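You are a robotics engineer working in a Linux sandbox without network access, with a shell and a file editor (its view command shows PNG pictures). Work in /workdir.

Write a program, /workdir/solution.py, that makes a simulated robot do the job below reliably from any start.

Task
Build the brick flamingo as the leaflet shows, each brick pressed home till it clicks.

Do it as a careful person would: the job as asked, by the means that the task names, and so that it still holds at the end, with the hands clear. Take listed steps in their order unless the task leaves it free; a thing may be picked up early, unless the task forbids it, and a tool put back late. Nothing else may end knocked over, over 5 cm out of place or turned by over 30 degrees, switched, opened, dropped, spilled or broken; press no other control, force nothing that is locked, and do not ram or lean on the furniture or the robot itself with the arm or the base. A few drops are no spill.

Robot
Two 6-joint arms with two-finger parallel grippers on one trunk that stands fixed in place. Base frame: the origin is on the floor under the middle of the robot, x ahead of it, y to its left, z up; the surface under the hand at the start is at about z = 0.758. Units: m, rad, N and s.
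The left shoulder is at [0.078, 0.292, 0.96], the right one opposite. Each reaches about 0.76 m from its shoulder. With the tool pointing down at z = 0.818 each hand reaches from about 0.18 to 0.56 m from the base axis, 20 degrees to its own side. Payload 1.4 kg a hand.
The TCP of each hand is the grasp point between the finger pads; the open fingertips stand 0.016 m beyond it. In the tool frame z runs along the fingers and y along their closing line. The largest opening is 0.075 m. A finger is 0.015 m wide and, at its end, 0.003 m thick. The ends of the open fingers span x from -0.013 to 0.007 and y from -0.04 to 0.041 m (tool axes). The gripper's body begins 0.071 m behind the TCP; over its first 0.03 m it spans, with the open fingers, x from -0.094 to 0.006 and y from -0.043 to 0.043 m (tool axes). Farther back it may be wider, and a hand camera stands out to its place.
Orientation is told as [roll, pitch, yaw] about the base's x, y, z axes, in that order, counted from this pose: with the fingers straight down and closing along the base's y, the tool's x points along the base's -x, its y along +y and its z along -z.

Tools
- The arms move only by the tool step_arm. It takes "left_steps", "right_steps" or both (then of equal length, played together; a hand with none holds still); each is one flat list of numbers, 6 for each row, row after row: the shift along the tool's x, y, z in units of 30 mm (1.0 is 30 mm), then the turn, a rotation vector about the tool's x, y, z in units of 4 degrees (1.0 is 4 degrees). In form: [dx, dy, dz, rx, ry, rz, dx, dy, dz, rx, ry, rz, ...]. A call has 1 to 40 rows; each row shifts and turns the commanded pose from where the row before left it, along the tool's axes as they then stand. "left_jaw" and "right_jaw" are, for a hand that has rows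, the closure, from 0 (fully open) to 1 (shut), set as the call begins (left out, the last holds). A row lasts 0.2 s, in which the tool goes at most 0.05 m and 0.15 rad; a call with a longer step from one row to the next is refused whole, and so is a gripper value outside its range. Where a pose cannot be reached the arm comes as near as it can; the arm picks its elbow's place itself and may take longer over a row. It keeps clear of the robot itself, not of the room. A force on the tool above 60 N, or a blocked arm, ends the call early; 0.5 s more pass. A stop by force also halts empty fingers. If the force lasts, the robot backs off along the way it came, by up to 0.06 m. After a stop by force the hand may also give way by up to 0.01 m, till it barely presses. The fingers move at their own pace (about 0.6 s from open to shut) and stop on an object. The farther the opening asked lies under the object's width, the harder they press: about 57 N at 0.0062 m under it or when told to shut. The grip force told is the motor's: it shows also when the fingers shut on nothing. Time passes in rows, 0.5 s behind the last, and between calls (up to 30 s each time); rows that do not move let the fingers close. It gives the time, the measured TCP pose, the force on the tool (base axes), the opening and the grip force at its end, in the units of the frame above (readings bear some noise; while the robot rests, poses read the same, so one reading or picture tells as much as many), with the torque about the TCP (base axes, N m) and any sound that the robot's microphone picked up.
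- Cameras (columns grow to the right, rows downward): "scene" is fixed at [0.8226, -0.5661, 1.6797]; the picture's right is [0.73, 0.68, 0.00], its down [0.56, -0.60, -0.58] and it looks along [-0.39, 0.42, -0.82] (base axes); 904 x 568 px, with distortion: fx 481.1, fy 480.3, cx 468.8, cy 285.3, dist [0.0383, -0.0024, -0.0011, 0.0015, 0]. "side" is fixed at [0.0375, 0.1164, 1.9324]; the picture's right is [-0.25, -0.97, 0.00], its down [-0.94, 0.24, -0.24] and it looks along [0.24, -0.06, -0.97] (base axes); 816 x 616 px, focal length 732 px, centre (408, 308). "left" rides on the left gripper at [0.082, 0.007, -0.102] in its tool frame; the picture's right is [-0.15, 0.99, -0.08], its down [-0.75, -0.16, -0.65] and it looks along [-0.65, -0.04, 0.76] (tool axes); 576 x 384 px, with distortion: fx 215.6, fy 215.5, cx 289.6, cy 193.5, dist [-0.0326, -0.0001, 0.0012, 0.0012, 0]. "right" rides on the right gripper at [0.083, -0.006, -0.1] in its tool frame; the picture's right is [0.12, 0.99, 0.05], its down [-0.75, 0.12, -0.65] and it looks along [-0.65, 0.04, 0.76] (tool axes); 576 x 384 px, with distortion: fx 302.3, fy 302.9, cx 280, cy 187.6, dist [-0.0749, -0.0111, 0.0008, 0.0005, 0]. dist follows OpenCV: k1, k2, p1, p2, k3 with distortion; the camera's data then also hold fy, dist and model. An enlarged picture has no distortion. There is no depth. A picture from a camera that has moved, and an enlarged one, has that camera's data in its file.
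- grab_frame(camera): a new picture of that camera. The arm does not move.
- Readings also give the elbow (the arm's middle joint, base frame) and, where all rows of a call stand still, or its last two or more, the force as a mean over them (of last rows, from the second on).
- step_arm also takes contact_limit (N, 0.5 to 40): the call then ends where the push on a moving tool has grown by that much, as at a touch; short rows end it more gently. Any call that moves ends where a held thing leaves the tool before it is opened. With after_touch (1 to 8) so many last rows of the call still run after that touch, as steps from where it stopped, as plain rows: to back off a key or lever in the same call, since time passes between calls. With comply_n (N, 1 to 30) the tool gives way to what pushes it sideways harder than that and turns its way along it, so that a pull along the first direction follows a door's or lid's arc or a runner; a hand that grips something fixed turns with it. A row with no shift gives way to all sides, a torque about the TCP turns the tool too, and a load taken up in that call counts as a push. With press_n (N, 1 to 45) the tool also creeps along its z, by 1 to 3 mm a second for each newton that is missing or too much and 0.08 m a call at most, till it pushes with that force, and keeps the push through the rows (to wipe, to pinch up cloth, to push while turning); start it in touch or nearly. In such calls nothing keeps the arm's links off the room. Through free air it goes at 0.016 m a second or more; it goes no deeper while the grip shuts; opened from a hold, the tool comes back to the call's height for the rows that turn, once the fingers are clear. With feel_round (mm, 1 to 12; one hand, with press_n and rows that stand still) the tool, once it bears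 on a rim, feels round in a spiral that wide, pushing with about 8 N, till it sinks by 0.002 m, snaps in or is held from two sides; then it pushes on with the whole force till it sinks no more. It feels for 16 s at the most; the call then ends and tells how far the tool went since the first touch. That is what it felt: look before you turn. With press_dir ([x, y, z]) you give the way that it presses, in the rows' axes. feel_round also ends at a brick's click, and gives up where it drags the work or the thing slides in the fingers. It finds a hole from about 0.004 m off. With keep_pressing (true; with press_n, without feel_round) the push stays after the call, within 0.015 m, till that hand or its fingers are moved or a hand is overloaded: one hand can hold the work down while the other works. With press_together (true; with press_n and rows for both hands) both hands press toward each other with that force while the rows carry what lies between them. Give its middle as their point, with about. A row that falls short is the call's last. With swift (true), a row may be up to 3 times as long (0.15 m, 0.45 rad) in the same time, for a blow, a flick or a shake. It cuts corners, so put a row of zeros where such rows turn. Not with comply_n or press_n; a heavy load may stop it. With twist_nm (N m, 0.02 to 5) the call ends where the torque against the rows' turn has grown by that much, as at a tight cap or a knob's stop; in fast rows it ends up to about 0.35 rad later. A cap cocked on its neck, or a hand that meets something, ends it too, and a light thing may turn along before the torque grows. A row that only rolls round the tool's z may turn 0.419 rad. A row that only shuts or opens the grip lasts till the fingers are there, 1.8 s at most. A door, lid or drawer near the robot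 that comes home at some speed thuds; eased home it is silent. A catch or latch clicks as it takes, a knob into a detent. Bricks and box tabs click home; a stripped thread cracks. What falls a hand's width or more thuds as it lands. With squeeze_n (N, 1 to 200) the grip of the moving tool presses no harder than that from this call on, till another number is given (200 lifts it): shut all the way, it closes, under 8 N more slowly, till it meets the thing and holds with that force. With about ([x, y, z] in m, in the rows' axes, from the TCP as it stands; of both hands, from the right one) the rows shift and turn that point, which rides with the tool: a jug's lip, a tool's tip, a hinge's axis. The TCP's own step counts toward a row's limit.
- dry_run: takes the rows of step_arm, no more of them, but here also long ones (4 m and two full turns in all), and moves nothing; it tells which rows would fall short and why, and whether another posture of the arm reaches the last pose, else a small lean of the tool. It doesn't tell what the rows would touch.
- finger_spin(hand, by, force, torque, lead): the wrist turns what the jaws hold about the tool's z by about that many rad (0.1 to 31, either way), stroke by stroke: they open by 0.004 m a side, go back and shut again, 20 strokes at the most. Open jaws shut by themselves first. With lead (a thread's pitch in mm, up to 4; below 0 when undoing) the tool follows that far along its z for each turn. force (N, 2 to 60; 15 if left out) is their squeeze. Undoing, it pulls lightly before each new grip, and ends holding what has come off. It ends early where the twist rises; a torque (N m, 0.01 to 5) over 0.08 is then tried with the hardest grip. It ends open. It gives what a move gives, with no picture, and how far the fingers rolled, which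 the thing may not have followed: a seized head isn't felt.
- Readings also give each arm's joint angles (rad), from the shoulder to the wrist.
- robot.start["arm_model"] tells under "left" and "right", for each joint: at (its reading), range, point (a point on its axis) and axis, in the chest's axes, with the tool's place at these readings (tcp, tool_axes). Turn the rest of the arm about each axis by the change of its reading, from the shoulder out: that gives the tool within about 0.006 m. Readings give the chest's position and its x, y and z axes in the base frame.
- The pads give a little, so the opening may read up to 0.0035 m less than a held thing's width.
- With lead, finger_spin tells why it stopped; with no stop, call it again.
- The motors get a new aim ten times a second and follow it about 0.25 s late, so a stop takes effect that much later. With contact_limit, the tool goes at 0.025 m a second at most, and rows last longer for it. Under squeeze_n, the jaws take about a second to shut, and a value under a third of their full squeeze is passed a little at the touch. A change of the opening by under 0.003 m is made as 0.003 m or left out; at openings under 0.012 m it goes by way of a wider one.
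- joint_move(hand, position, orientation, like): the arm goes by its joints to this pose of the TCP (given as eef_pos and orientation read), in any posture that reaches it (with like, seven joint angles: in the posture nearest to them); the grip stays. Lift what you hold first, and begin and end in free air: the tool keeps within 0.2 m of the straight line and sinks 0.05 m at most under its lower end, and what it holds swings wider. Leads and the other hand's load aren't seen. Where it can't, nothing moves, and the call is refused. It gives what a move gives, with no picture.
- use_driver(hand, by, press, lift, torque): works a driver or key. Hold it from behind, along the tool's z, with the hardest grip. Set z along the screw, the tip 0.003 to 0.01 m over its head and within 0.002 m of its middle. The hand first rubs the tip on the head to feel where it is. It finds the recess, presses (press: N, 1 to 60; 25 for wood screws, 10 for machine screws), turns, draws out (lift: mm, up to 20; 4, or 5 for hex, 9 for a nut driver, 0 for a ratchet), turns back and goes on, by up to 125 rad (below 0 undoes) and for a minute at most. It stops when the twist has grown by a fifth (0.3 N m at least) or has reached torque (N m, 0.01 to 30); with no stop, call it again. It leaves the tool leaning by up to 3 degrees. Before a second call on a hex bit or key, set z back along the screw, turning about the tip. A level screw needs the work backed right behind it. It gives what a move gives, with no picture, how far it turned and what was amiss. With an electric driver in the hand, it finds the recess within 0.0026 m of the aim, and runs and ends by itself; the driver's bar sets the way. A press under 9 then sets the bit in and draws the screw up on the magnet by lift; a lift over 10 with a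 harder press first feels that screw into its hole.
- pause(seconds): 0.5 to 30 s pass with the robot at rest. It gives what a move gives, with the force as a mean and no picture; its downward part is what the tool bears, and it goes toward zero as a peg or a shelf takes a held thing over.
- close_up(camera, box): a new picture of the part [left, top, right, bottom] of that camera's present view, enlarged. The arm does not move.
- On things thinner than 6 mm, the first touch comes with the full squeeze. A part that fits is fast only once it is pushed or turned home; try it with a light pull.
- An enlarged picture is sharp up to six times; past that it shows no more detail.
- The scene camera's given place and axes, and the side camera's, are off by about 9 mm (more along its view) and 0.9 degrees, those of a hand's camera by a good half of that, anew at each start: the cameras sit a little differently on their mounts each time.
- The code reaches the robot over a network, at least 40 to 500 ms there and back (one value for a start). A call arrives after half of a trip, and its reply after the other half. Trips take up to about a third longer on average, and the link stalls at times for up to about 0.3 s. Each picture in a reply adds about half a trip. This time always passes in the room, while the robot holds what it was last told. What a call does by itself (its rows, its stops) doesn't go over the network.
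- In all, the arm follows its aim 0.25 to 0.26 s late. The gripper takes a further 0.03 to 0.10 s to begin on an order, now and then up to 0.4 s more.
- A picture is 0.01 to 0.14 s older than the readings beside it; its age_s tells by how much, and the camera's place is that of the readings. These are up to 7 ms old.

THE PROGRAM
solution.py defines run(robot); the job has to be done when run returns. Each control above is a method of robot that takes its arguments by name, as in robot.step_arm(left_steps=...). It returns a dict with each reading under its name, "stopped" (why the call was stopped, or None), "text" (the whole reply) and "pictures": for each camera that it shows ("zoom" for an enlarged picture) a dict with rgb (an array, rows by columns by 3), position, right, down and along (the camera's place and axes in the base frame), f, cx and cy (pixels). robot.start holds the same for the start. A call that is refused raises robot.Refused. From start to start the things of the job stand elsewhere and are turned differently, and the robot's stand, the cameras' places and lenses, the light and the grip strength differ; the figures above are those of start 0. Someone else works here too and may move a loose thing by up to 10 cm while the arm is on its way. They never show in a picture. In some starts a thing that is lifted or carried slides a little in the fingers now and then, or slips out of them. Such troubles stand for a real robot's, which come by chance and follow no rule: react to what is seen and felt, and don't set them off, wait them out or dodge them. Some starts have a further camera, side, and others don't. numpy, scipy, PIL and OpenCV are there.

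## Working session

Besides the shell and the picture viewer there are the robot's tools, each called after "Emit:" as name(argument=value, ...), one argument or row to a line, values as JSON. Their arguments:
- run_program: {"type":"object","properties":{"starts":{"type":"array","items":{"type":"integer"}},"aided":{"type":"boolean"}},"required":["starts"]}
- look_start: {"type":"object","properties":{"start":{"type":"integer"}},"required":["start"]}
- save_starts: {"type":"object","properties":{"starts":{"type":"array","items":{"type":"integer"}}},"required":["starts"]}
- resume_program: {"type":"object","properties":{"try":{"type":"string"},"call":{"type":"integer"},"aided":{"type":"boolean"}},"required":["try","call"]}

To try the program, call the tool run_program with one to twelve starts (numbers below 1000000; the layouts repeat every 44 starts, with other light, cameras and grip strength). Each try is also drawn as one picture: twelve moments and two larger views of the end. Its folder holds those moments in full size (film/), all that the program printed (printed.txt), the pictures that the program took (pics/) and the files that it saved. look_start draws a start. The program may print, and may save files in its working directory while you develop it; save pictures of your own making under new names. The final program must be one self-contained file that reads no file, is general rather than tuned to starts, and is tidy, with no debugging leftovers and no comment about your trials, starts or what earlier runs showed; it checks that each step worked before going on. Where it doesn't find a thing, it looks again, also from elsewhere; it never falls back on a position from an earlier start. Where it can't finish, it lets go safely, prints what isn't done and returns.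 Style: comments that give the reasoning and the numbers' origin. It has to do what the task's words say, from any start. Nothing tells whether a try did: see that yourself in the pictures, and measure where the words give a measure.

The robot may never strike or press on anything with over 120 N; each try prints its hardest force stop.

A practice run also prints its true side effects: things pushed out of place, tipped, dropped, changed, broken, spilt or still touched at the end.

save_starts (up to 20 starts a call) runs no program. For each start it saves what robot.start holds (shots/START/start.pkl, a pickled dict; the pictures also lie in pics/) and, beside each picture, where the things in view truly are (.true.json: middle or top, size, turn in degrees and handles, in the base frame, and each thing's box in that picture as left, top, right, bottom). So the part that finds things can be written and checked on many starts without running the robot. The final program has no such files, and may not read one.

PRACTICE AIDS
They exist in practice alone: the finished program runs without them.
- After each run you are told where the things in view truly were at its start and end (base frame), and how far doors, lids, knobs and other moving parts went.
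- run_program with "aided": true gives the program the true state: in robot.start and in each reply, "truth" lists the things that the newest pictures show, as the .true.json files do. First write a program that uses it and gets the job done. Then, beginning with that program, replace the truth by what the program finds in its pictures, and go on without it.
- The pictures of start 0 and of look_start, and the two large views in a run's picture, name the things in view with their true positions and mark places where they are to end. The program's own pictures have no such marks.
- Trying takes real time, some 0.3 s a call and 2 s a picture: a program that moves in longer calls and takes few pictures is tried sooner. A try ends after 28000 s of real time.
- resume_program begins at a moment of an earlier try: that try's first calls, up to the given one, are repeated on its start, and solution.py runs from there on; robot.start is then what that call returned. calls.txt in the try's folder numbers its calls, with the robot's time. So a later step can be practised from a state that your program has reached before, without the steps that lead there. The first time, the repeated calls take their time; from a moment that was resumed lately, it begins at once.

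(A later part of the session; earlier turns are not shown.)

```bash
cd /workdir && cp -r src bak/src_027 && wc -l src/* && ls dev runs | head -120
```

```text
      0 src/__pycache__
    181 src/a_geom.py
    223 src/b_shapes.py
    197 src/c_fit.py
    206 src/d_find.py
    228 src/e_arm.py
     40 src/f_calib.py
    165 src/g_bench.py
    316 src/h_plan.py
      2 src/header.txt
    216 src/i_look.py
    173 src/j_join.py
    328 src/k_build.py
   2275 totalwc: src/__pycache__: Is a directory
```

```bash
cd /workdir && cat src/k_build.py
```

```text
from j_join import *


# ----------------------------------------------------------------------------
# Picking up, putting down and pressing on
# ----------------------------------------------------------------------------

STUD_GAP = 13 * MM        # at this opening the fingertips stand on two neighbouring studs
PATIENCE = 14             # so many rounds of work may pass before the next brick is on


class Builder(Lookout):
    def __init__(self, robot):
        super().__init__(robot)
        self.route = self.taken_at = None       # of the brick in hand
        self.unclicked = []

    def pick(self, route):
        bench, arm, brick, grip = self.bench, route.arm, route.brick, route.grip
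        shape, planned = brick.shape, brick.pose
        width, span = Grips(shape, [route.square, grip]).width
        trace("pick", arm.hand, shape.name, planned[:3, 3] / MM, "lean", Grips(shape, [grip]).lean / DEG, "twist", Grips(shape, [grip]).skew[0] / DEG, "pad", Grips(shape, [grip]).pad[0] / MM, arm.kin.inverse(planned @ grip))  # DEV
        bench.failed.append(planned @ grip)
        self.go_near(arm, arm.above(planned @ grip, approach_height(planned @ grip)), span + 2 * FINGER_ROOM)
        place, radius = planned[:3, 3], shape.reach + 25 * MM
        self.take_in(arm.look(ball(place, radius), 1.0), place, radius + 40 * MM, brick)
        if brick not in bench.loose:
            self.last_seen = place
            raise Interrupted(f"the {shape.name} is no longer there")
        goal = brick.pose @ grip
        if off_by(shape, inv(planned) @ brick.pose) > 12 * MM or arm.ease(goal) < -0.02:
            raise Interrupted(f"the {shape.name} has moved")
        arm.glide(arm.above(goal, LIFT), shift(z=3 * MM) @ goal)
        # Seen between the fingertips, the brick is placed free of the arm's errors.
        picture = arm.look(ball(apply(brick.pose, shape.middle), shape.reach + 6 * MM), 1.0)
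        fit = locate(picture, [(shape, np.eye(4))], brick.pose, 6 * MM)
        seen = arm.camera @ fit.pose
        trace("   down", fit.score, (seen - brick.pose)[:3, 3] / MM, (arm.pose - seen @ grip)[:3, 3] / MM)  # DEV
        if fit.score < 0.4:
            raise Interrupted(f"the {shape.name} is not between the fingers")
        brick.pose = frame(brick.pose[:3, :3], seen[:3, 3])
        arm.settle(brick.pose @ grip, 1.2 * MM)
        trace("   settled", (arm.pose - brick.pose @ grip)[:3, 3] / MM)  # DEV
        if (arm.pose - brick.pose @ grip)[2, 3] > shape.height / 4 + 1.5 * MM:
            raise Interrupted(f"something keeps the fingers from the {shape.name}")
        arm.send([arm.read] * 2, 10 * MM, gap=0)
        if not width - 4 * MM < arm.gap < span + 4 * MM:
            raise Interrupted(f"the fingers did not shut on the sides of the {shape.name}")
        bench.loose.remove(brick)
        bench.failed.pop()
        self.route, self.taken_at = route, arm.pose
        arm.held, brick.pose = brick, inv(route.square)
        arm.glide(arm.above(arm.pose, 45 * MM))

    @staticmethod
    def check_hold(arm):
        """Measure how the brick sits in the fingers, where it may have slid or
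        turned; tells whether it was seen."""
        brick = arm.held
        if arm.gap < 8 * MM:
            raise Interrupted(f"the {brick.shape.name} slipped out")
        picture = arm.look(ball(apply(arm.pose @ brick.pose, brick.shape.middle), brick.shape.reach + 14 * MM), 1.0)
        slips = [shift(*PAD + 7 * MM * depth * EZ) @ turn([0, 10 * DEG * pitch, 0]) @ shift(*-PAD)
                 @ brick.pose @ spin(EZ, 12 * DEG * twist)
                 for pitch, depth, twist in sorted(lattice(range(-4, 5), [0, 1], range(-4, 5)), key=norm)
                 if not twist or abs(pitch) + depth < 2]
        fit = best_fit((locate(picture, [(brick.shape, np.eye(4))], arm.pose @ slip, 10 * MM) for slip in slips), 0.62)
        trace("   hold", fit.score, mmdeg(inv(brick.pose) @ arm.mount @ fit.pose), arm.gap / MM)  # DEV
        keep("hold", n=arm.robot.n, shape=brick.shape.name, pose=fit.pose, mount=arm.mount, gap=arm.gap)  # DEV
        if fit.score > 0.42:
            brick.pose = arm.mount @ fit.pose
        return fit.score > 0.42

    def put_down(self, arm, spot):
        brick = arm.held
        trace("put", arm.hand, brick.shape.name, spot[:3, 3] / MM, yaw_of(spot) / DEG)  # DEV
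        self.bench.failed.append(spot @ inv(brick.pose))
        self.go_near(arm, arm.above(spot @ inv(brick.pose), 45 * MM))
        if not self.check_hold(arm) or arm.ease(spot @ inv(brick.pose)) < -0.02:
            raise Interrupted(f"the {brick.shape.name} has turned in the fingers")
        # The arm is soft enough to stop harmlessly on a tray's floor, 5 mm higher.
        self.land(arm, spot @ inv(brick.pose))
        trace("   landed", mmdeg(inv(spot) @ arm.pose @ brick.pose))  # DEV
        if (arm.pose @ brick.pose - spot)[2, 3] > 10 * MM:
            paint(self.bench.clutter, apply(spot, brick.shape.sole), 1)
            raise Interrupted("something lies where the brick was to be put down")
        self.bench.failed.pop()
        self.leave(arm)

    def put_back(self, arm):
        trace("put back")  # DEV
        self.bench.failed.append(self.taken_at)
        self.go_near(arm, arm.above(self.taken_at, 45 * MM))
        self.land(arm, self.taken_at)
        self.leave(arm)

    @staticmethod
    def land(arm, goal):
        """Go down to goal and rest lightly on what is there."""
        commands = arm.leading(arm.kin.inverse(straight_way(arm.pose, goal)))
        arm.send(commands + [commands[-1] + TOUCH * arm.bearing(goal, apply(goal, PAD))], 10 * MM)

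    def leave(self, arm):
        """Take the load off before opening, or the hand would lunge."""
        arm.send([arm.read], 10 * MM)
        self.bench.loose.append(Brick(arm.held.shape, resting(arm.pose @ arm.held.pose)))
        arm.held = None
        arm.grip(arm.gap + 2 * FINGER_ROOM)
        arm.glide(arm.above(arm.pose, 45 * MM))

    def attach(self, arm, slot):
        bench, shape, step = self.bench, arm.held.shape, len(self.bench.built)
        trace("attach", arm.hand, shape.name, arm.kin.inverse(bench.plate @ slot @ inv(arm.held.pose)), "lean", Grips(shape, [inv(arm.held.pose)]).lean[0] / DEG)  # DEV
        bench.failed.append(bench.plate @ slot @ inv(arm.held.pose))
        joining = Joining(bench, arm, slot)
        self.travel(arm, joining.tool_for(1, LIFT))
        if not self.check_hold(arm):
            raise Interrupted(f"the {shape.name} is not seen in the fingers")
        arm.send([joining.run()], 10 * MM)
        arm.held, self.last_seen = None, arm.pose[:3, 3]
        # Among the plate's studs there is little room to open.
        arm.grip(arm.gap + (5 * MM if shape is GREEN_PLATE else 2 * FINGER_ROOM))
        if joining.home:
            bench.built = FLAMINGO[:step + 1]
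        arm.glide(arm.above(arm.pose, LIFT), step=8 * MM)
        if not joining.home:
            self.press_top(arm, step)
        bench.built, bench.failed, self.last_seen = FLAMINGO[:step + 1], [], None

    def seating(self, arm, step):
        """How high this step's brick sits over its place, now that the hand has left it."""
        bench, (shape, slot) = self.bench, FLAMINGO[step]
        picture = arm.look(ball((bench.plate @ slot)[:3, 3], 48 * MM), 1.0)
        rough = locate(picture, FLAMINGO[:step + 1], bench.plate, 7 * MM).pose
        fits = {height: Fit(picture, FLAMINGO[:step] + [(shape, slot @ shift(z=height))], rough)
                for height in np.arange(0, 4.5, 0.7) * MM}
        scores = {height: fit.outline.score(fit.pose, fit.outline.part == step) for height, fit in fits.items()}
        height = max(fits, key=lambda height: scores[height] + fits[height].score)
        trace("   seating", height / MM, list(scores.values()), fits[height].score)  # DEV
        if min(scores[height], fits[height].score) < 0.4:
            raise Interrupted(f"the {shape.name} has not stayed on its studs")
        bench.plate = upright(picture.camera @ fits[height].pose @ slot) @ inv(slot)
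        return height

    def press_top(self, arm, step):
        """Where the pads alone could not push a brick home, the fingertips press on its studs."""
        bench, (shape, slot), clicks = self.bench, FLAMINGO[step], arm.clicks
        for force, aside in PUSHES[1:]:
            along = np.clip(apply(inv(slot), push_point(step, aside))[0], *shape.studs.centres[[0, -1], 0])
            touches = Grips(shape, [shift(along) @ spin(EZ, heading * DEG) @ leaning_hand(lean * DEG, shape.studs.top + 3 * MM)
                                    for heading in range(0, 360, 180 if len(shape.studs.centres) == 2 else 90)
                                    for lean in range(-30, 31, 10)])
            touches.width[:] = STUD_GAP
            touch = slot @ touches.frames[fitting_cost(arm, touches, step, bench, bench.relief())[0].argmin()]
            self.travel(arm, arm.above(bench.plate @ touch, 20 * MM), STUD_GAP)
            goal = shift(z=self.seating(arm, step)) @ bench.plate @ touch
            arm.glide(goal)
            arm.settle(goal, 1.5 * MM)
            trace("   top settled", mmdeg(inv(goal) @ arm.pose))  # DEV
            landed = arm.sent + arm.kin.inverse(shift(z=-3 * MM) @ arm.pose) - arm.joints
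            push = arm.bearing(arm.pose, apply(bench.plate @ slot, along * EX))
            arm.send([landed] + [landed + force * push] * 3 + [landed], 7 * MM)
            trace("   top press", force, arm.clicks > clicks, mmdeg(inv(goal) @ arm.pose))  # DEV
            arm.glide(arm.above(arm.pose, 20 * MM), step=8 * MM)
            if arm.clicks > clicks:
                return
        if self.seating(arm, step) > MM:
            raise Interrupted(f"the {shape.name} would not go home")
        self.unclicked.append(shape.name)

    def deliver(self, arm):
        """Take the held brick to the model, or to a spot from which it can go on."""
        bench, brick, route = self.bench, arm.held, self.route
        if not self.check_hold(arm):
            return self.put_back(arm)
        grips = Grips(brick.shape, [inv(brick.pose)])
        fitting = route.fitting(arm, grips)[:, 0]
        stopping = route.stopping(arm, grips)[:, 0] if fitting.min() > REGRIP + 2 else np.zeros(0)
        trace("deliver", fitting, stopping.min(initial=np.inf))  # DEV
        if stopping.min(initial=np.inf) + 1 < fitting.min():
            return self.put_down(arm, route.spots[stopping.argmin()])
        if not np.isfinite(fitting.min()):
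            return self.put_back(arm)
        planned = bench.plate
        if not self.check_build(arm):
            self.find_build()
        if off_by(BASE, inv(planned) @ bench.plate) > 15 * MM:
            raise Interrupted("the model has moved")
        return self.attach(arm, FLAMINGO[len(bench.built)][1] @ brick.shape.turns[fitting.argmin()])

    def slide_plate(self, move):
        """Draw the plate along the table; tells whether a hand can do that."""
        bench, grips, relief = self.bench, plate_grips(), self.bench.relief(parts=self.bench.built[1:])
        costs = np.array([sum(taking_cost(arm, grips, shift(*share * move) @ bench.plate, relief, bench) for share in (0, 1))
                          for arm in self.arms])
        if not np.isfinite(costs.min()):
            return False
        which, index = np.unravel_index(costs.argmin(), costs.shape)
        arm, grip, gap = self.arms[which], grips.frames[index], grips.width[index] + 3 * MM
        trace("slide", move / MM, arm.hand, costs.min(), grips.pad[index] / MM, grips.lean[index] / DEG)  # DEV
        bench.failed.append(bench.plate @ grip)
        self.travel(arm, arm.above(bench.plate @ grip, LIFT), gap)
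        arm.glide(shift(z=9 * MM) @ bench.plate @ grip)
        fit = locate(arm.look(apply(bench.plate, BASE.corners)), bench.built, bench.plate, 7 * MM)
        trace("   over plate", fit.score, mmdeg(inv(bench.plate) @ arm.camera @ fit.pose))  # DEV
        if fit.score > 0.5:
            goal = upright(arm.camera @ fit.pose) @ grip
            arm.settle(shift(z=8 * MM) @ goal, 1.2 * MM)
            self.land(arm, goal)
            trace("   on plate", mmdeg(inv(goal) @ arm.pose))  # DEV
            arm.grip(0)
            trace("   pinched", arm.gap / MM, mmdeg(inv(goal) @ arm.pose))  # DEV
            way = straight_way(arm.pose, shift(*move) @ arm.pose)
            arm.send([command + TOUCH * arm.bearing(T, apply(T, PAD))
                      for command, T in zip(arm.leading(arm.kin.inverse(way)), way)], 8 * MM)
            arm.send([arm.read], 10 * MM)
            arm.grip(arm.gap + 4 * MM)
            bench.plate = shift(*move) @ bench.plate
        arm.glide(arm.above(arm.pose, LIFT), step=8 * MM)
        if not self.check_build(arm):
            self.find_build()
        trace("   slid to", bench.plate[:3, 3] / MM, yaw_of(bench.plate) / DEG)  # DEV
        self.choose_facing()
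        return True

    def choose_facing(self):
        """The bare plate looks the same turned round, so the flamingo may face either way."""
        bench, options = self.bench, []
        for bench.plate in bench.plate @ BASE.turns[:2 if len(bench.built) == 1 else 1]:
            reliefs = ((step, bench.relief(bench.loose, parts=FLAMINGO[:step])) for step in range(1, len(FLAMINGO)))
            costs = [min(fitting_cost(arm, GRIPS[FLAMINGO[step][0]], step, bench, relief).min() for arm in self.arms)
                     for step, relief in reliefs]
            trace("facing", np.array(costs))  # DEV
            options.append((np.minimum(costs, 50).sum(), bench.plate))
        bench.plate = min(options, key=lambda option: option[0])[1]

    def make_room(self):
        """Bring the plate within easy reach, and move bricks that are in its way
        or that the model would wall in. Tells whether anything was done."""
        move, clearings = best_slide(self.bench, self.arms)
        for route in clearings if move.any() else walled_in(self.bench, self.arms):
            if np.isfinite(route.plan()):
                trace("clearing")  # DEV
                self.pick(route)
                self.deliver(route.arm)
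                return True
        return move.any() and self.slide_plate(move)

    def fetch(self):
        """Pick up a brick for the next step of the leaflet and deliver it."""
        bench = self.bench
        shape = FLAMINGO[len(bench.built)][0]
        self.search([shape], self.last_seen)
        self.last_seen, options = None, []
        for brick in sorted((brick for brick in bench.loose if brick.shape is shape),
                            key=lambda brick: norm((brick.pose - bench.plate)[:3, 3])):
            route = Route(bench, self.arms, brick)
            options.append((route.plan(), route))
            if options[-1][0] < REGRIP + 1:
                break
        if not options:
            raise GiveUp(f"no {shape.name} was found")
        cost, route = min(options, key=lambda option: option[0])
        trace("plan", [option[0] for option in options])  # DEV
        if not np.isfinite(cost):
            raise GiveUp(f"the {shape.name} cannot be brought to its place")
        self.pick(route)
        self.deliver(route.arm)

    def recover(self):
        """After something went wrong, get the hand clear."""
        arm = self.active
        if arm is None:
            return
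        if arm.held and arm.gap < 8 * MM:
            arm.held, self.last_seen = None, arm.pose[:3, 3]
        if not arm.held:
            arm.send([arm.read] * 2, 10 * MM, gap=arm.gap + 5 * MM)
        arm.glide(arm.above(arm.pose, LIFT))

    def add_brick(self):
        """Work till one more brick is on the model."""
        bench, step = self.bench, len(self.bench.built)
        for attempt in range(PATIENCE):
            checkpoint(self)  # DEV
            try:
                if not self.surveyed:
                    self.survey()
                    self.choose_facing()
                elif self.active and self.active.held:
                    self.route.renew()
                    self.deliver(self.active)
                elif attempt > PATIENCE / 2 or not self.make_room():
                    self.fetch()
            except self.mishaps as why:
                trace("INTERRUPTED", why)  # DEV
                with contextlib.suppress(*self.mishaps):
                    self.recover()
            if len(bench.built) > step:
                trace("BUILT", step)  # DEV
                return
        raise GiveUp("too many attempts failed")

    def withdraw(self):
        """Leave nothing in the fingers and nothing touched."""
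        arm = self.active
        with contextlib.suppress(*self.mishaps):
            if arm and arm.held:
                self.put_back(arm)
        with contextlib.suppress(*self.mishaps):
            if arm:
                self.park(arm)

    def build(self):
        try:
            while len(self.bench.built) < len(FLAMINGO):
                self.add_brick()
        except GiveUp as why:
            left = ", ".join(shape.name for shape, _ in FLAMINGO[len(self.bench.built):])
            print(f"Not finished, as {why}. Still to go on: {left}.")
        finally:
            self.withdraw()
        if self.unclicked:
            print("Pressed flush, but no click was heard:", ", ".join(self.unclicked))


def run(robot):
    Builder(robot).build()
```

```bash
cd /workdir && cat src/a_geom.py src/b_shapes.py
```

```text
import contextlib
import itertools

import cv2
import numpy as np
from scipy import optimize
from scipy.spatial import ConvexHull
from scipy.spatial.transform import Rotation

MM = 0.001
DEG = np.pi / 180
EX, EY, EZ = np.eye(3)
from devtools import trace, keep, mmdeg, checkpoint  # DEV


# ----------------------------------------------------------------------------
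# Rigid frames (4 x 4 matrices)
# ----------------------------------------------------------------------------

def frame(rotation=None, position=(0, 0, 0)):
    T = np.eye(4)
    if rotation is not None:
        T[:3, :3] = rotation
    T[:3, 3] = position
    return T


def shift(x=0.0, y=0.0, z=0.0):
    return frame(position=(x, y, z))


def turn(rotvec):
    return frame(cv2.Rodrigues(np.asarray(rotvec, float))[0])


def spin(axis, angle):
    """A turn about a unit axis, or a stack of them for an array of angles."""
    cross = np.zeros((4, 4))
    cross[:3, :3] = np.cross(np.eye(3), axis)
    angle = np.asarray(angle)[..., None, None]
    return np.eye(4) + np.sin(angle) * cross + (1 - np.cos(angle)) * (cross @ cross)


def rotvec_of(T):
    return Rotation.from_matrix(T[:3, :3]).as_rotvec()


def inv(T):
    return np.linalg.inv(T)


def apply(T, points):
    """Points moved by a frame; a stack of frames gives a stack of point sets."""
    place = T[:3, 3] if T.ndim == 2 else T[..., None, :3, 3]
    return np.asarray(points) @ np.swapaxes(T[..., :3, :3], -1, -2) + place


def unit(v):
    return v / (np.linalg.norm(v, axis=-1, keepdims=True) + 1e-12)


def norm(v):
    return float(np.linalg.norm(v))


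def bell(vectors, width):
    return np.exp(-np.square(vectors / width).sum(-1))


def lattice(*axes):
    """All combinations of the given values, one in each row."""
    return np.stack(np.meshgrid(*axes, indexing="ij"), -1).reshape(-1, len(axes)).astype(float)


def from_twist(v):
    """Frame from six numbers: a shift and a rotation vector."""
    return frame(turn(v[3:])[:3, :3], v[:3])


def to_twist(T):
    return np.r_[T[:3, 3], rotvec_of(T)]


def yaw_of(T):
    return np.arctan2(T[1, 0], T[0, 0])


def tilt_of(T):
    return float(np.arccos(np.clip(T[2, 2], -1, 1)))


def upright(T):
    return shift(*T[:3, 3]) @ spin(EZ, yaw_of(T))


def wrap(angle, period=2 * np.pi):
    return (angle + period / 2) % period - period / 2


def straight_way(*frames):
    """Closely spaced frames from the first, which is left out, through the others."""
    way = []
    for A, B in zip(frames, frames[1:]):
        twist = to_twist(inv(A) @ B)
        count = int(max(norm(twist[:3]) / (15 * MM), norm(twist[3:]) / (8 * DEG))) + 1
        way += [A @ from_twist(twist * (k + 1) / count) for k in range(count)]
    return np.array(way)


# ----------------------------------------------------------------------------
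# Arm kinematics
# ----------------------------------------------------------------------------

FINGERS_DOWN = frame(np.diag([-1.0, 1.0, -1.0]))   # the pose that reads [0, 0, 0]


class Kinematics:
    """One arm: swing, shoulder, elbow, wrist pitch, wrist side, roll.

    Angles count from the posture with the upper arm upright, the forearm ahead
    and the fingers down. The lengths are those of robot.start["arm_model"].
    """

    AXES = np.array([EZ, EY, EY, EY, EX, EZ])

    def __init__(self, model, chest):
        used = [0, 1, 3, 4, 5, 6]                    # the third joint is fixed
        zero = np.array([0, 0, 1, 1, 1, 0]) * np.pi / 2
        T, points, limits = frame(position=chest), [], []
        for j, reading, own_axis in zip(used, zero, self.AXES):
            axis, point = np.array(model["axis"][j]), np.array(model["point"][j])
            points.append(apply(T, point))
            sign = np.sign(T[:3, :3] @ axis @ own_axis)
            limits.append(np.sort(sign * (np.array(model["range"][j]) - reading)))
            T = T @ shift(*point) @ turn(axis * (reading - model["at"][j])) @ shift(*-point)
        self.points, self.limits = np.array(points), np.array(limits)
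        self.home = shift(*apply(T, model["tcp"])) @ FINGERS_DOWN
        swing, shoulder, elbow, wrist, side, _ = self.points
        self.base = np.r_[swing[:2], shoulder[2]]
        self.shoulder_out = shoulder[0] - swing[0]
        self.upper, self.fore = norm(elbow - shoulder), norm(wrist - elbow)
        self.fore_angle = np.arctan2(*(wrist - elbow)[[0, 2]])
        self.wrist_drop = wrist[2] - side[2]
        self.wrist_in_tool = apply(inv(self.home), np.r_[wrist[:2], side[2]])

    def links(self, q):
        """How each link has moved from the zero posture; q may be a stack."""
        T, out = np.eye(4), []
        for angle, axis, point in zip(np.moveaxis(q, -1, 0), self.AXES, self.points):
            T = T @ shift(*point) @ spin(axis, angle) @ shift(*-point)
            out.append(T)
        return out

    def forward(self, q):
        return self.links(q)[-1] @ self.home

    def torques(self, q, point, force):
        """What the joints must give for the hand to push with a force at a point."""
        return np.array([np.cross(apply(link, on_axis) - point, link[:3, :3] @ axis) @ force
                         for link, axis, on_axis in zip(self.links(q), self.AXES, self.points)])

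    def inverse(self, T):
        """Joint angles for a tool frame or a stack of them; out of reach the
        elbow comes out straight."""
        R = T[..., :3, :3]
        w = T[..., :3, 3] + R @ self.wrist_in_tool - self.base
        swing = np.arctan2(w[..., 1], w[..., 0])
        c, s = np.cos(swing)[..., None], np.sin(swing)[..., None]
        M = R * [-1, 1, -1]
        ahead, left = c * M[..., 0, :] + s * M[..., 1, :], c * M[..., 1, :] - s * M[..., 0, :]
        pitch = np.arctan2(ahead[..., 2], M[..., 2, 2])
        side = -np.arcsin(np.clip(left[..., 2], -1, 1))
        roll = np.arctan2(left[..., 0], left[..., 1])
        r = np.hypot(w[..., 0], w[..., 1]) - self.shoulder_out + self.wrist_drop * np.sin(pitch)
        z = w[..., 2] + self.wrist_drop * np.cos(pitch)
        cosine = (r * r + z * z - self.upper ** 2 - self.fore ** 2) / (2 * self.upper * self.fore)
        bend = np.arccos(np.clip(cosine, -1, 1))
        shoulder = np.arctan2(r, z) - np.arctan2(self.fore * np.sin(bend),
                                                 self.upper + self.fore * np.cos(bend))
        elbow = bend - self.fore_angle
        return np.stack([swing, shoulder, elbow, pitch - shoulder - elbow, side, roll], -1)
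from a_geom import *


# ----------------------------------------------------------------------------
# Brick shapes
# ----------------------------------------------------------------------------

# Twice the usual toy-brick grid; stud and lip sizes are measured in close-ups.
PITCH = 16 * MM
BRICK_HEIGHT = 19.2 * MM
PLATE_HEIGHT = 6.4 * MM
PLAY = 0.3 * MM                # a brick's side stands this far inside its grid cell ...
ROUND_PLAY = 0.4 * MM          # ... and a round one's this far
STUD_HEIGHT = 4.2 * MM
STUD_RADIUS = 4.8 * MM
STUD_BEVEL = 0.2 * MM
HOLE_RADIUS = 3.1 * MM
SLOPE_LIP = 7.1 * MM           # upright rim at the foot of a slope
EDGE_STEP = 1.3 * MM           # spacing of the points that stand for an edge


class Convex:
    """A convex solid, kept as the planes of its faces."""

    def __init__(self, corners):
        self.corners = np.asarray(corners, float)
        self.planes = np.unique(ConvexHull(self.corners).equations.round(7), axis=0)

    def hides(self, points, eye):
        """Which of the lines of sight from eye to the points pass through it."""
        height = points @ self.planes[:, :3].T + self.planes[:, 3] + 0.02 * MM
        rate = (eye - points) @ self.planes[:, :3].T
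        t = -height / np.where(np.abs(rate) < 1e-12, 1e-12, rate)
        enter = np.where(rate < 0, t, 0).max(1)
        leave = np.where(rate >= 0, t, 1).min(1)
        return enter < leave


class Cylinders:
    """Upright cylinders of one size."""

    def __init__(self, centres, radius, bottom, top):
        self.centres = np.asarray(centres, float).reshape(-1, 2)
        self.radius, self.bottom, self.top = radius, bottom, top

    def hides(self, points, eye):
        ray = eye - points
        rise = np.where(np.abs(ray[:, 2]) < 1e-9, 1e-9, ray[:, 2])
        ends = (np.array([[self.bottom + 0.02 * MM], [self.top - 0.02 * MM]]) - points[:, 2]) / rise
        enter, leave = np.maximum(ends.min(0), 0), np.minimum(ends.max(0), 1)
        hidden = np.zeros(len(points), bool)
        k = np.flatnonzero(enter < leave)
        dx, dy = (self.centres[:, i] - points[k, i, None] for i in (0, 1))
        rx, ry = ray[k, :1], ray[k, 1:2]
        t = np.clip((dx * rx + dy * ry) / (rx * rx + ry * ry + 1e-12), enter[k, None], leave[k, None])
        hidden[k] = (np.hypot(dx - t * rx, dy - t * ry) < self.radius - 0.05 * MM).any(1)
        return hidden

    def rims(self, height, radius=None):
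        """Points and tangents of a level circle on each cylinder."""
        radius = radius or self.radius
        count = 4 * int(round(2 * np.pi * radius / EDGE_STEP / 4))
        angle = (np.arange(count) + 0.5) * 2 * np.pi / count
        outward = np.c_[np.cos(angle), np.sin(angle), np.zeros(count)]
        middles = np.c_[self.centres, np.full(len(self.centres), height)]
        points = (middles[:, None] + radius * outward).reshape(-1, 3)
        return points, np.tile(np.cross(EZ, outward), (len(middles), 1))

    def flanks(self, eye):
        """Points and tangents of the upright outlines as seen from eye."""
        toward = eye[:2] - self.centres
        ratio = np.minimum(self.radius / (np.linalg.norm(toward, axis=1, keepdims=True) + 1e-9), 1)
        toward = unit(toward)
        across = toward[:, ::-1] * [-1, 1] * np.sqrt(1 - ratio ** 2)
        feet = np.vstack([self.centres + self.radius * (toward * ratio + s * across) for s in (1, -1)])
        heights = np.arange(self.bottom + EDGE_STEP, self.top - EDGE_STEP / 2, EDGE_STEP)
        points = np.c_[np.repeat(feet, len(heights), 0), np.tile(heights, len(feet))]
        return points, np.tile(EZ, (len(points), 1))


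def straight_edge(a, b):
    count = max(1, int(round(norm(b - a) / EDGE_STEP)) - 1)
    share = (np.arange(count)[:, None] + 1) / (count + 1)
    return a + share * (b - a), np.tile(unit(b - a), (count, 1))


class Shape:
    """A kind of brick. Its frame lies in the middle of its underside, z up
    through the studs and x along the flamingo; a slope falls toward +x."""

    def __init__(self, name, colour, nx, ny, height=BRICK_HEIGHT, form="box"):
        self.name, self.colour, self.height, self.form = name, colour, height, form
        self.build = nx, ny, height, form
        self.half = a, b = np.array([nx, ny]) * PITCH / 2 - (ROUND_PLAY if form == "round" else PLAY)
        self.symmetry = 1 if form == "slope" else 4 if nx == ny else 2
        self.turns = spin(EZ, np.arange(self.symmetry) * 2 * np.pi / self.symmetry)   # all look alike
        columns = range(1 if form == "slope" else nx)
        centres = [((i - (nx - 1) / 2) * PITCH, (j - (ny - 1) / 2) * PITCH)
                   for i in columns for j in range(ny)]
        self.studs = Cylinders(centres, STUD_RADIUS, height, height + STUD_HEIGHT)
        if form == "round":
            self.body = Cylinders([0, 0], a, 0, height)
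            edges = [self.body.rims(0), self.body.rims(height)]
            self.corners = np.vstack([points[::3] for points, _ in edges])
        else:
            profile = [(-a, 0), (a, 0), (a, height), (-a, height)]
            if form == "slope":
                profile[2:3] = [(a, SLOPE_LIP), (0, height)]
            near, far = (np.array([(x, y, z) for x, z in profile]) for y in (-b, b))
            edges = [straight_edge(p, q) for p, q in zip(near, far)]
            edges += [straight_edge(side[i - 1], side[i]) for side in (near, far)
                      for i in range(len(profile))]
            self.corners = np.vstack([near, far])
            self.body = Convex(self.corners)
        self.body_points = sum(len(points) for points, _ in edges)
        edges += [self.studs.rims(height), self.studs.rims(self.studs.top, HOLE_RADIUS),
                  self.studs.rims(self.studs.top - STUD_BEVEL, STUD_RADIUS - STUD_BEVEL)]
        self.points, self.tangents = (np.vstack(part) for part in zip(*edges))
        self.middle = np.array([0, 0, height / 2])
        self.sole = lattice(np.linspace(-a, a, nx + 1), np.linspace(-b, b, ny + 1), [0])
        self.reach = float(np.linalg.norm(self.corners[:, :2], axis=1).max())

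    def solids(self, T):
        """Corners of the body and of a box round the studs."""
        low, high = self.studs.centres.min(0) - STUD_RADIUS, self.studs.centres.max(0) + STUD_RADIUS
        return [apply(T, self.corners), apply(T, lattice(*zip(low, high), [self.studs.top]))]

    def hides(self, points, eye):
        return self.body.hides(points, eye) | self.studs.hides(points, eye)

    def edges(self, eye):
        """Points and tangents of the edges that can be seen from eye, and
        which of them belong to studs."""
        points, tangents = self.points, self.tangents
        on_stud = np.arange(len(points)) >= self.body_points
        if self.form == "round":
            flank, upright = self.body.flanks(eye)
            points, tangents = np.vstack([points, flank]), np.vstack([tangents, upright])
            on_stud = np.r_[on_stud, np.zeros(len(flank), bool)]
        seen = ~self.hides(points, eye)
        return points[seen], tangents[seen], on_stud[seen]


def nearest_turn(shape, T, reference):
    """Of the frames that describe the same brick, the one most like the reference."""
    return max(T @ shape.turns, key=lambda option: option[:3, 0] @ reference[:3, 0])


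class Finger:
    """One finger in the tool's axes, with its pad in the plane y = 0."""

    # Measured in the hand cameras' pictures (mm): the outline that they see,
    # up the outer edge, over the tip and down the pad's far edge ...
    OUTLINE = [(5.5, 7.5, -7), (6.3, 2.9, 16), (6.3, 0, 16), (-4.8, 0, 16), (-18.6, 0, 0), (-39, 1.8, -20)]
    # ... and cross-sections as (z, far x, thickness); the near side is at x = 6.5.
    SECTIONS = [(16, -5, 3), (-7, -26, 8), (-40, -66, 26)]

    def __init__(self, side):
        nodes = np.array(self.OUTLINE) * [MM, side * MM, MM]
        edges = [straight_edge(a, b) for a, b in zip(nodes, nodes[1:])]
        self.points, self.tangents = (np.vstack(part) for part in zip(*edges))
        rings = [[(x, y, z + 0.5) for x in (7, far - 0.5) for y in (-0.3, thick + 0.5)]
                 for z, far, thick in self.SECTIONS]
        self.pieces = [Convex(np.array(a + b) * [MM, side * MM, MM]) for a, b in zip(rings, rings[1:])]

    def hides(self, points, eye):
        return np.any([piece.hides(points, eye) for piece in self.pieces], axis=0)


class Jaws:
    """Both fingers at a given opening, in the tool's frame."""

    FINGERS = {side: Finger(side) for side in (1, -1)}

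    def __init__(self, gap):
        self.placed = [(finger, side * gap / 2 * EY) for side, finger in self.FINGERS.items()]

    def hides(self, points, eye):
        return np.any([finger.hides(points - at, eye - at) for finger, at in self.placed], axis=0)

    def edges(self, eye):
        points = np.vstack([finger.points + at for finger, at in self.placed])
        return points, np.vstack([finger.tangents for finger, _ in self.placed]), np.zeros(len(points), bool)


BASE = Shape("base plate", "blue", 10, 6, PLATE_HEIGHT)
GREEN_PLATE = Shape("green 2x2 plate", "green", 2, 2, PLATE_HEIGHT)
ORANGE_ROUND = Shape("orange round brick", "orange", 2, 2, form="round")
PINK_6 = Shape("pink 2x6 brick", "pink", 6, 2)
PINK_4 = Shape("pink 2x4 brick", "pink", 4, 2)
PINK_3 = Shape("pink 2x3 brick", "pink", 3, 2)
PINK_ROUND = Shape("pink round brick", "pink", 2, 2, form="round")
PINK_PLATE = Shape("pink 2x2 plate", "pink", 2, 2, PLATE_HEIGHT)
WHITE_SLOPE = Shape("white slope", "white", 2, 2, form="slope")
RED_SLOPE = Shape("red slope", "red", 2, 2, form="slope")
BLACK_SLOPE = Shape("black slope", "black", 2, 2, form="slope")
WHITE_1 = Shape("white 1x2 brick", "white", 1, 2)
SHAPES = (BASE, GREEN_PLATE, ORANGE_ROUND, PINK_6, PINK_4, PINK_3, PINK_ROUND, PINK_PLATE,
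          WHITE_SLOPE, RED_SLOPE, BLACK_SLOPE, WHITE_1)


def slot_of(shape, column, row, layer, turned=False):
    """A brick and its frame on the base plate, from the first stud that it covers."""
    nx, ny = shape.build[:2]
    place = (column + nx / 2 - 5) * PITCH, (row + ny / 2 - 3) * PITCH, PLATE_HEIGHT + layer * BRICK_HEIGHT
    return shape, shift(*place) @ spin(EZ, np.pi * turned)


# The leaflet, one line for each of its steps. Of two neighbours in one step,
# the one that leaves the fingers more room goes on first.
FLAMINGO = [
    (BASE, np.eye(4)),
    slot_of(GREEN_PLATE, 0, 0, 0),
    slot_of(ORANGE_ROUND, 3, 2, 0), slot_of(ORANGE_ROUND, 6, 2, 0),
    slot_of(ORANGE_ROUND, 3, 2, 1), slot_of(ORANGE_ROUND, 6, 2, 1),
    slot_of(PINK_6, 2, 2, 2),
    slot_of(WHITE_SLOPE, 2, 2, 3, turned=True), slot_of(PINK_4, 4, 2, 3),
    slot_of(PINK_ROUND, 6, 2, 4), slot_of(RED_SLOPE, 4, 2, 4, turned=True),
    slot_of(PINK_ROUND, 6, 2, 5),
    slot_of(PINK_3, 6, 2, 6),
    slot_of(WHITE_1, 6, 2, 7), slot_of(BLACK_SLOPE, 7, 2, 7),
    slot_of(PINK_PLATE, 6, 2, 8),
]
```

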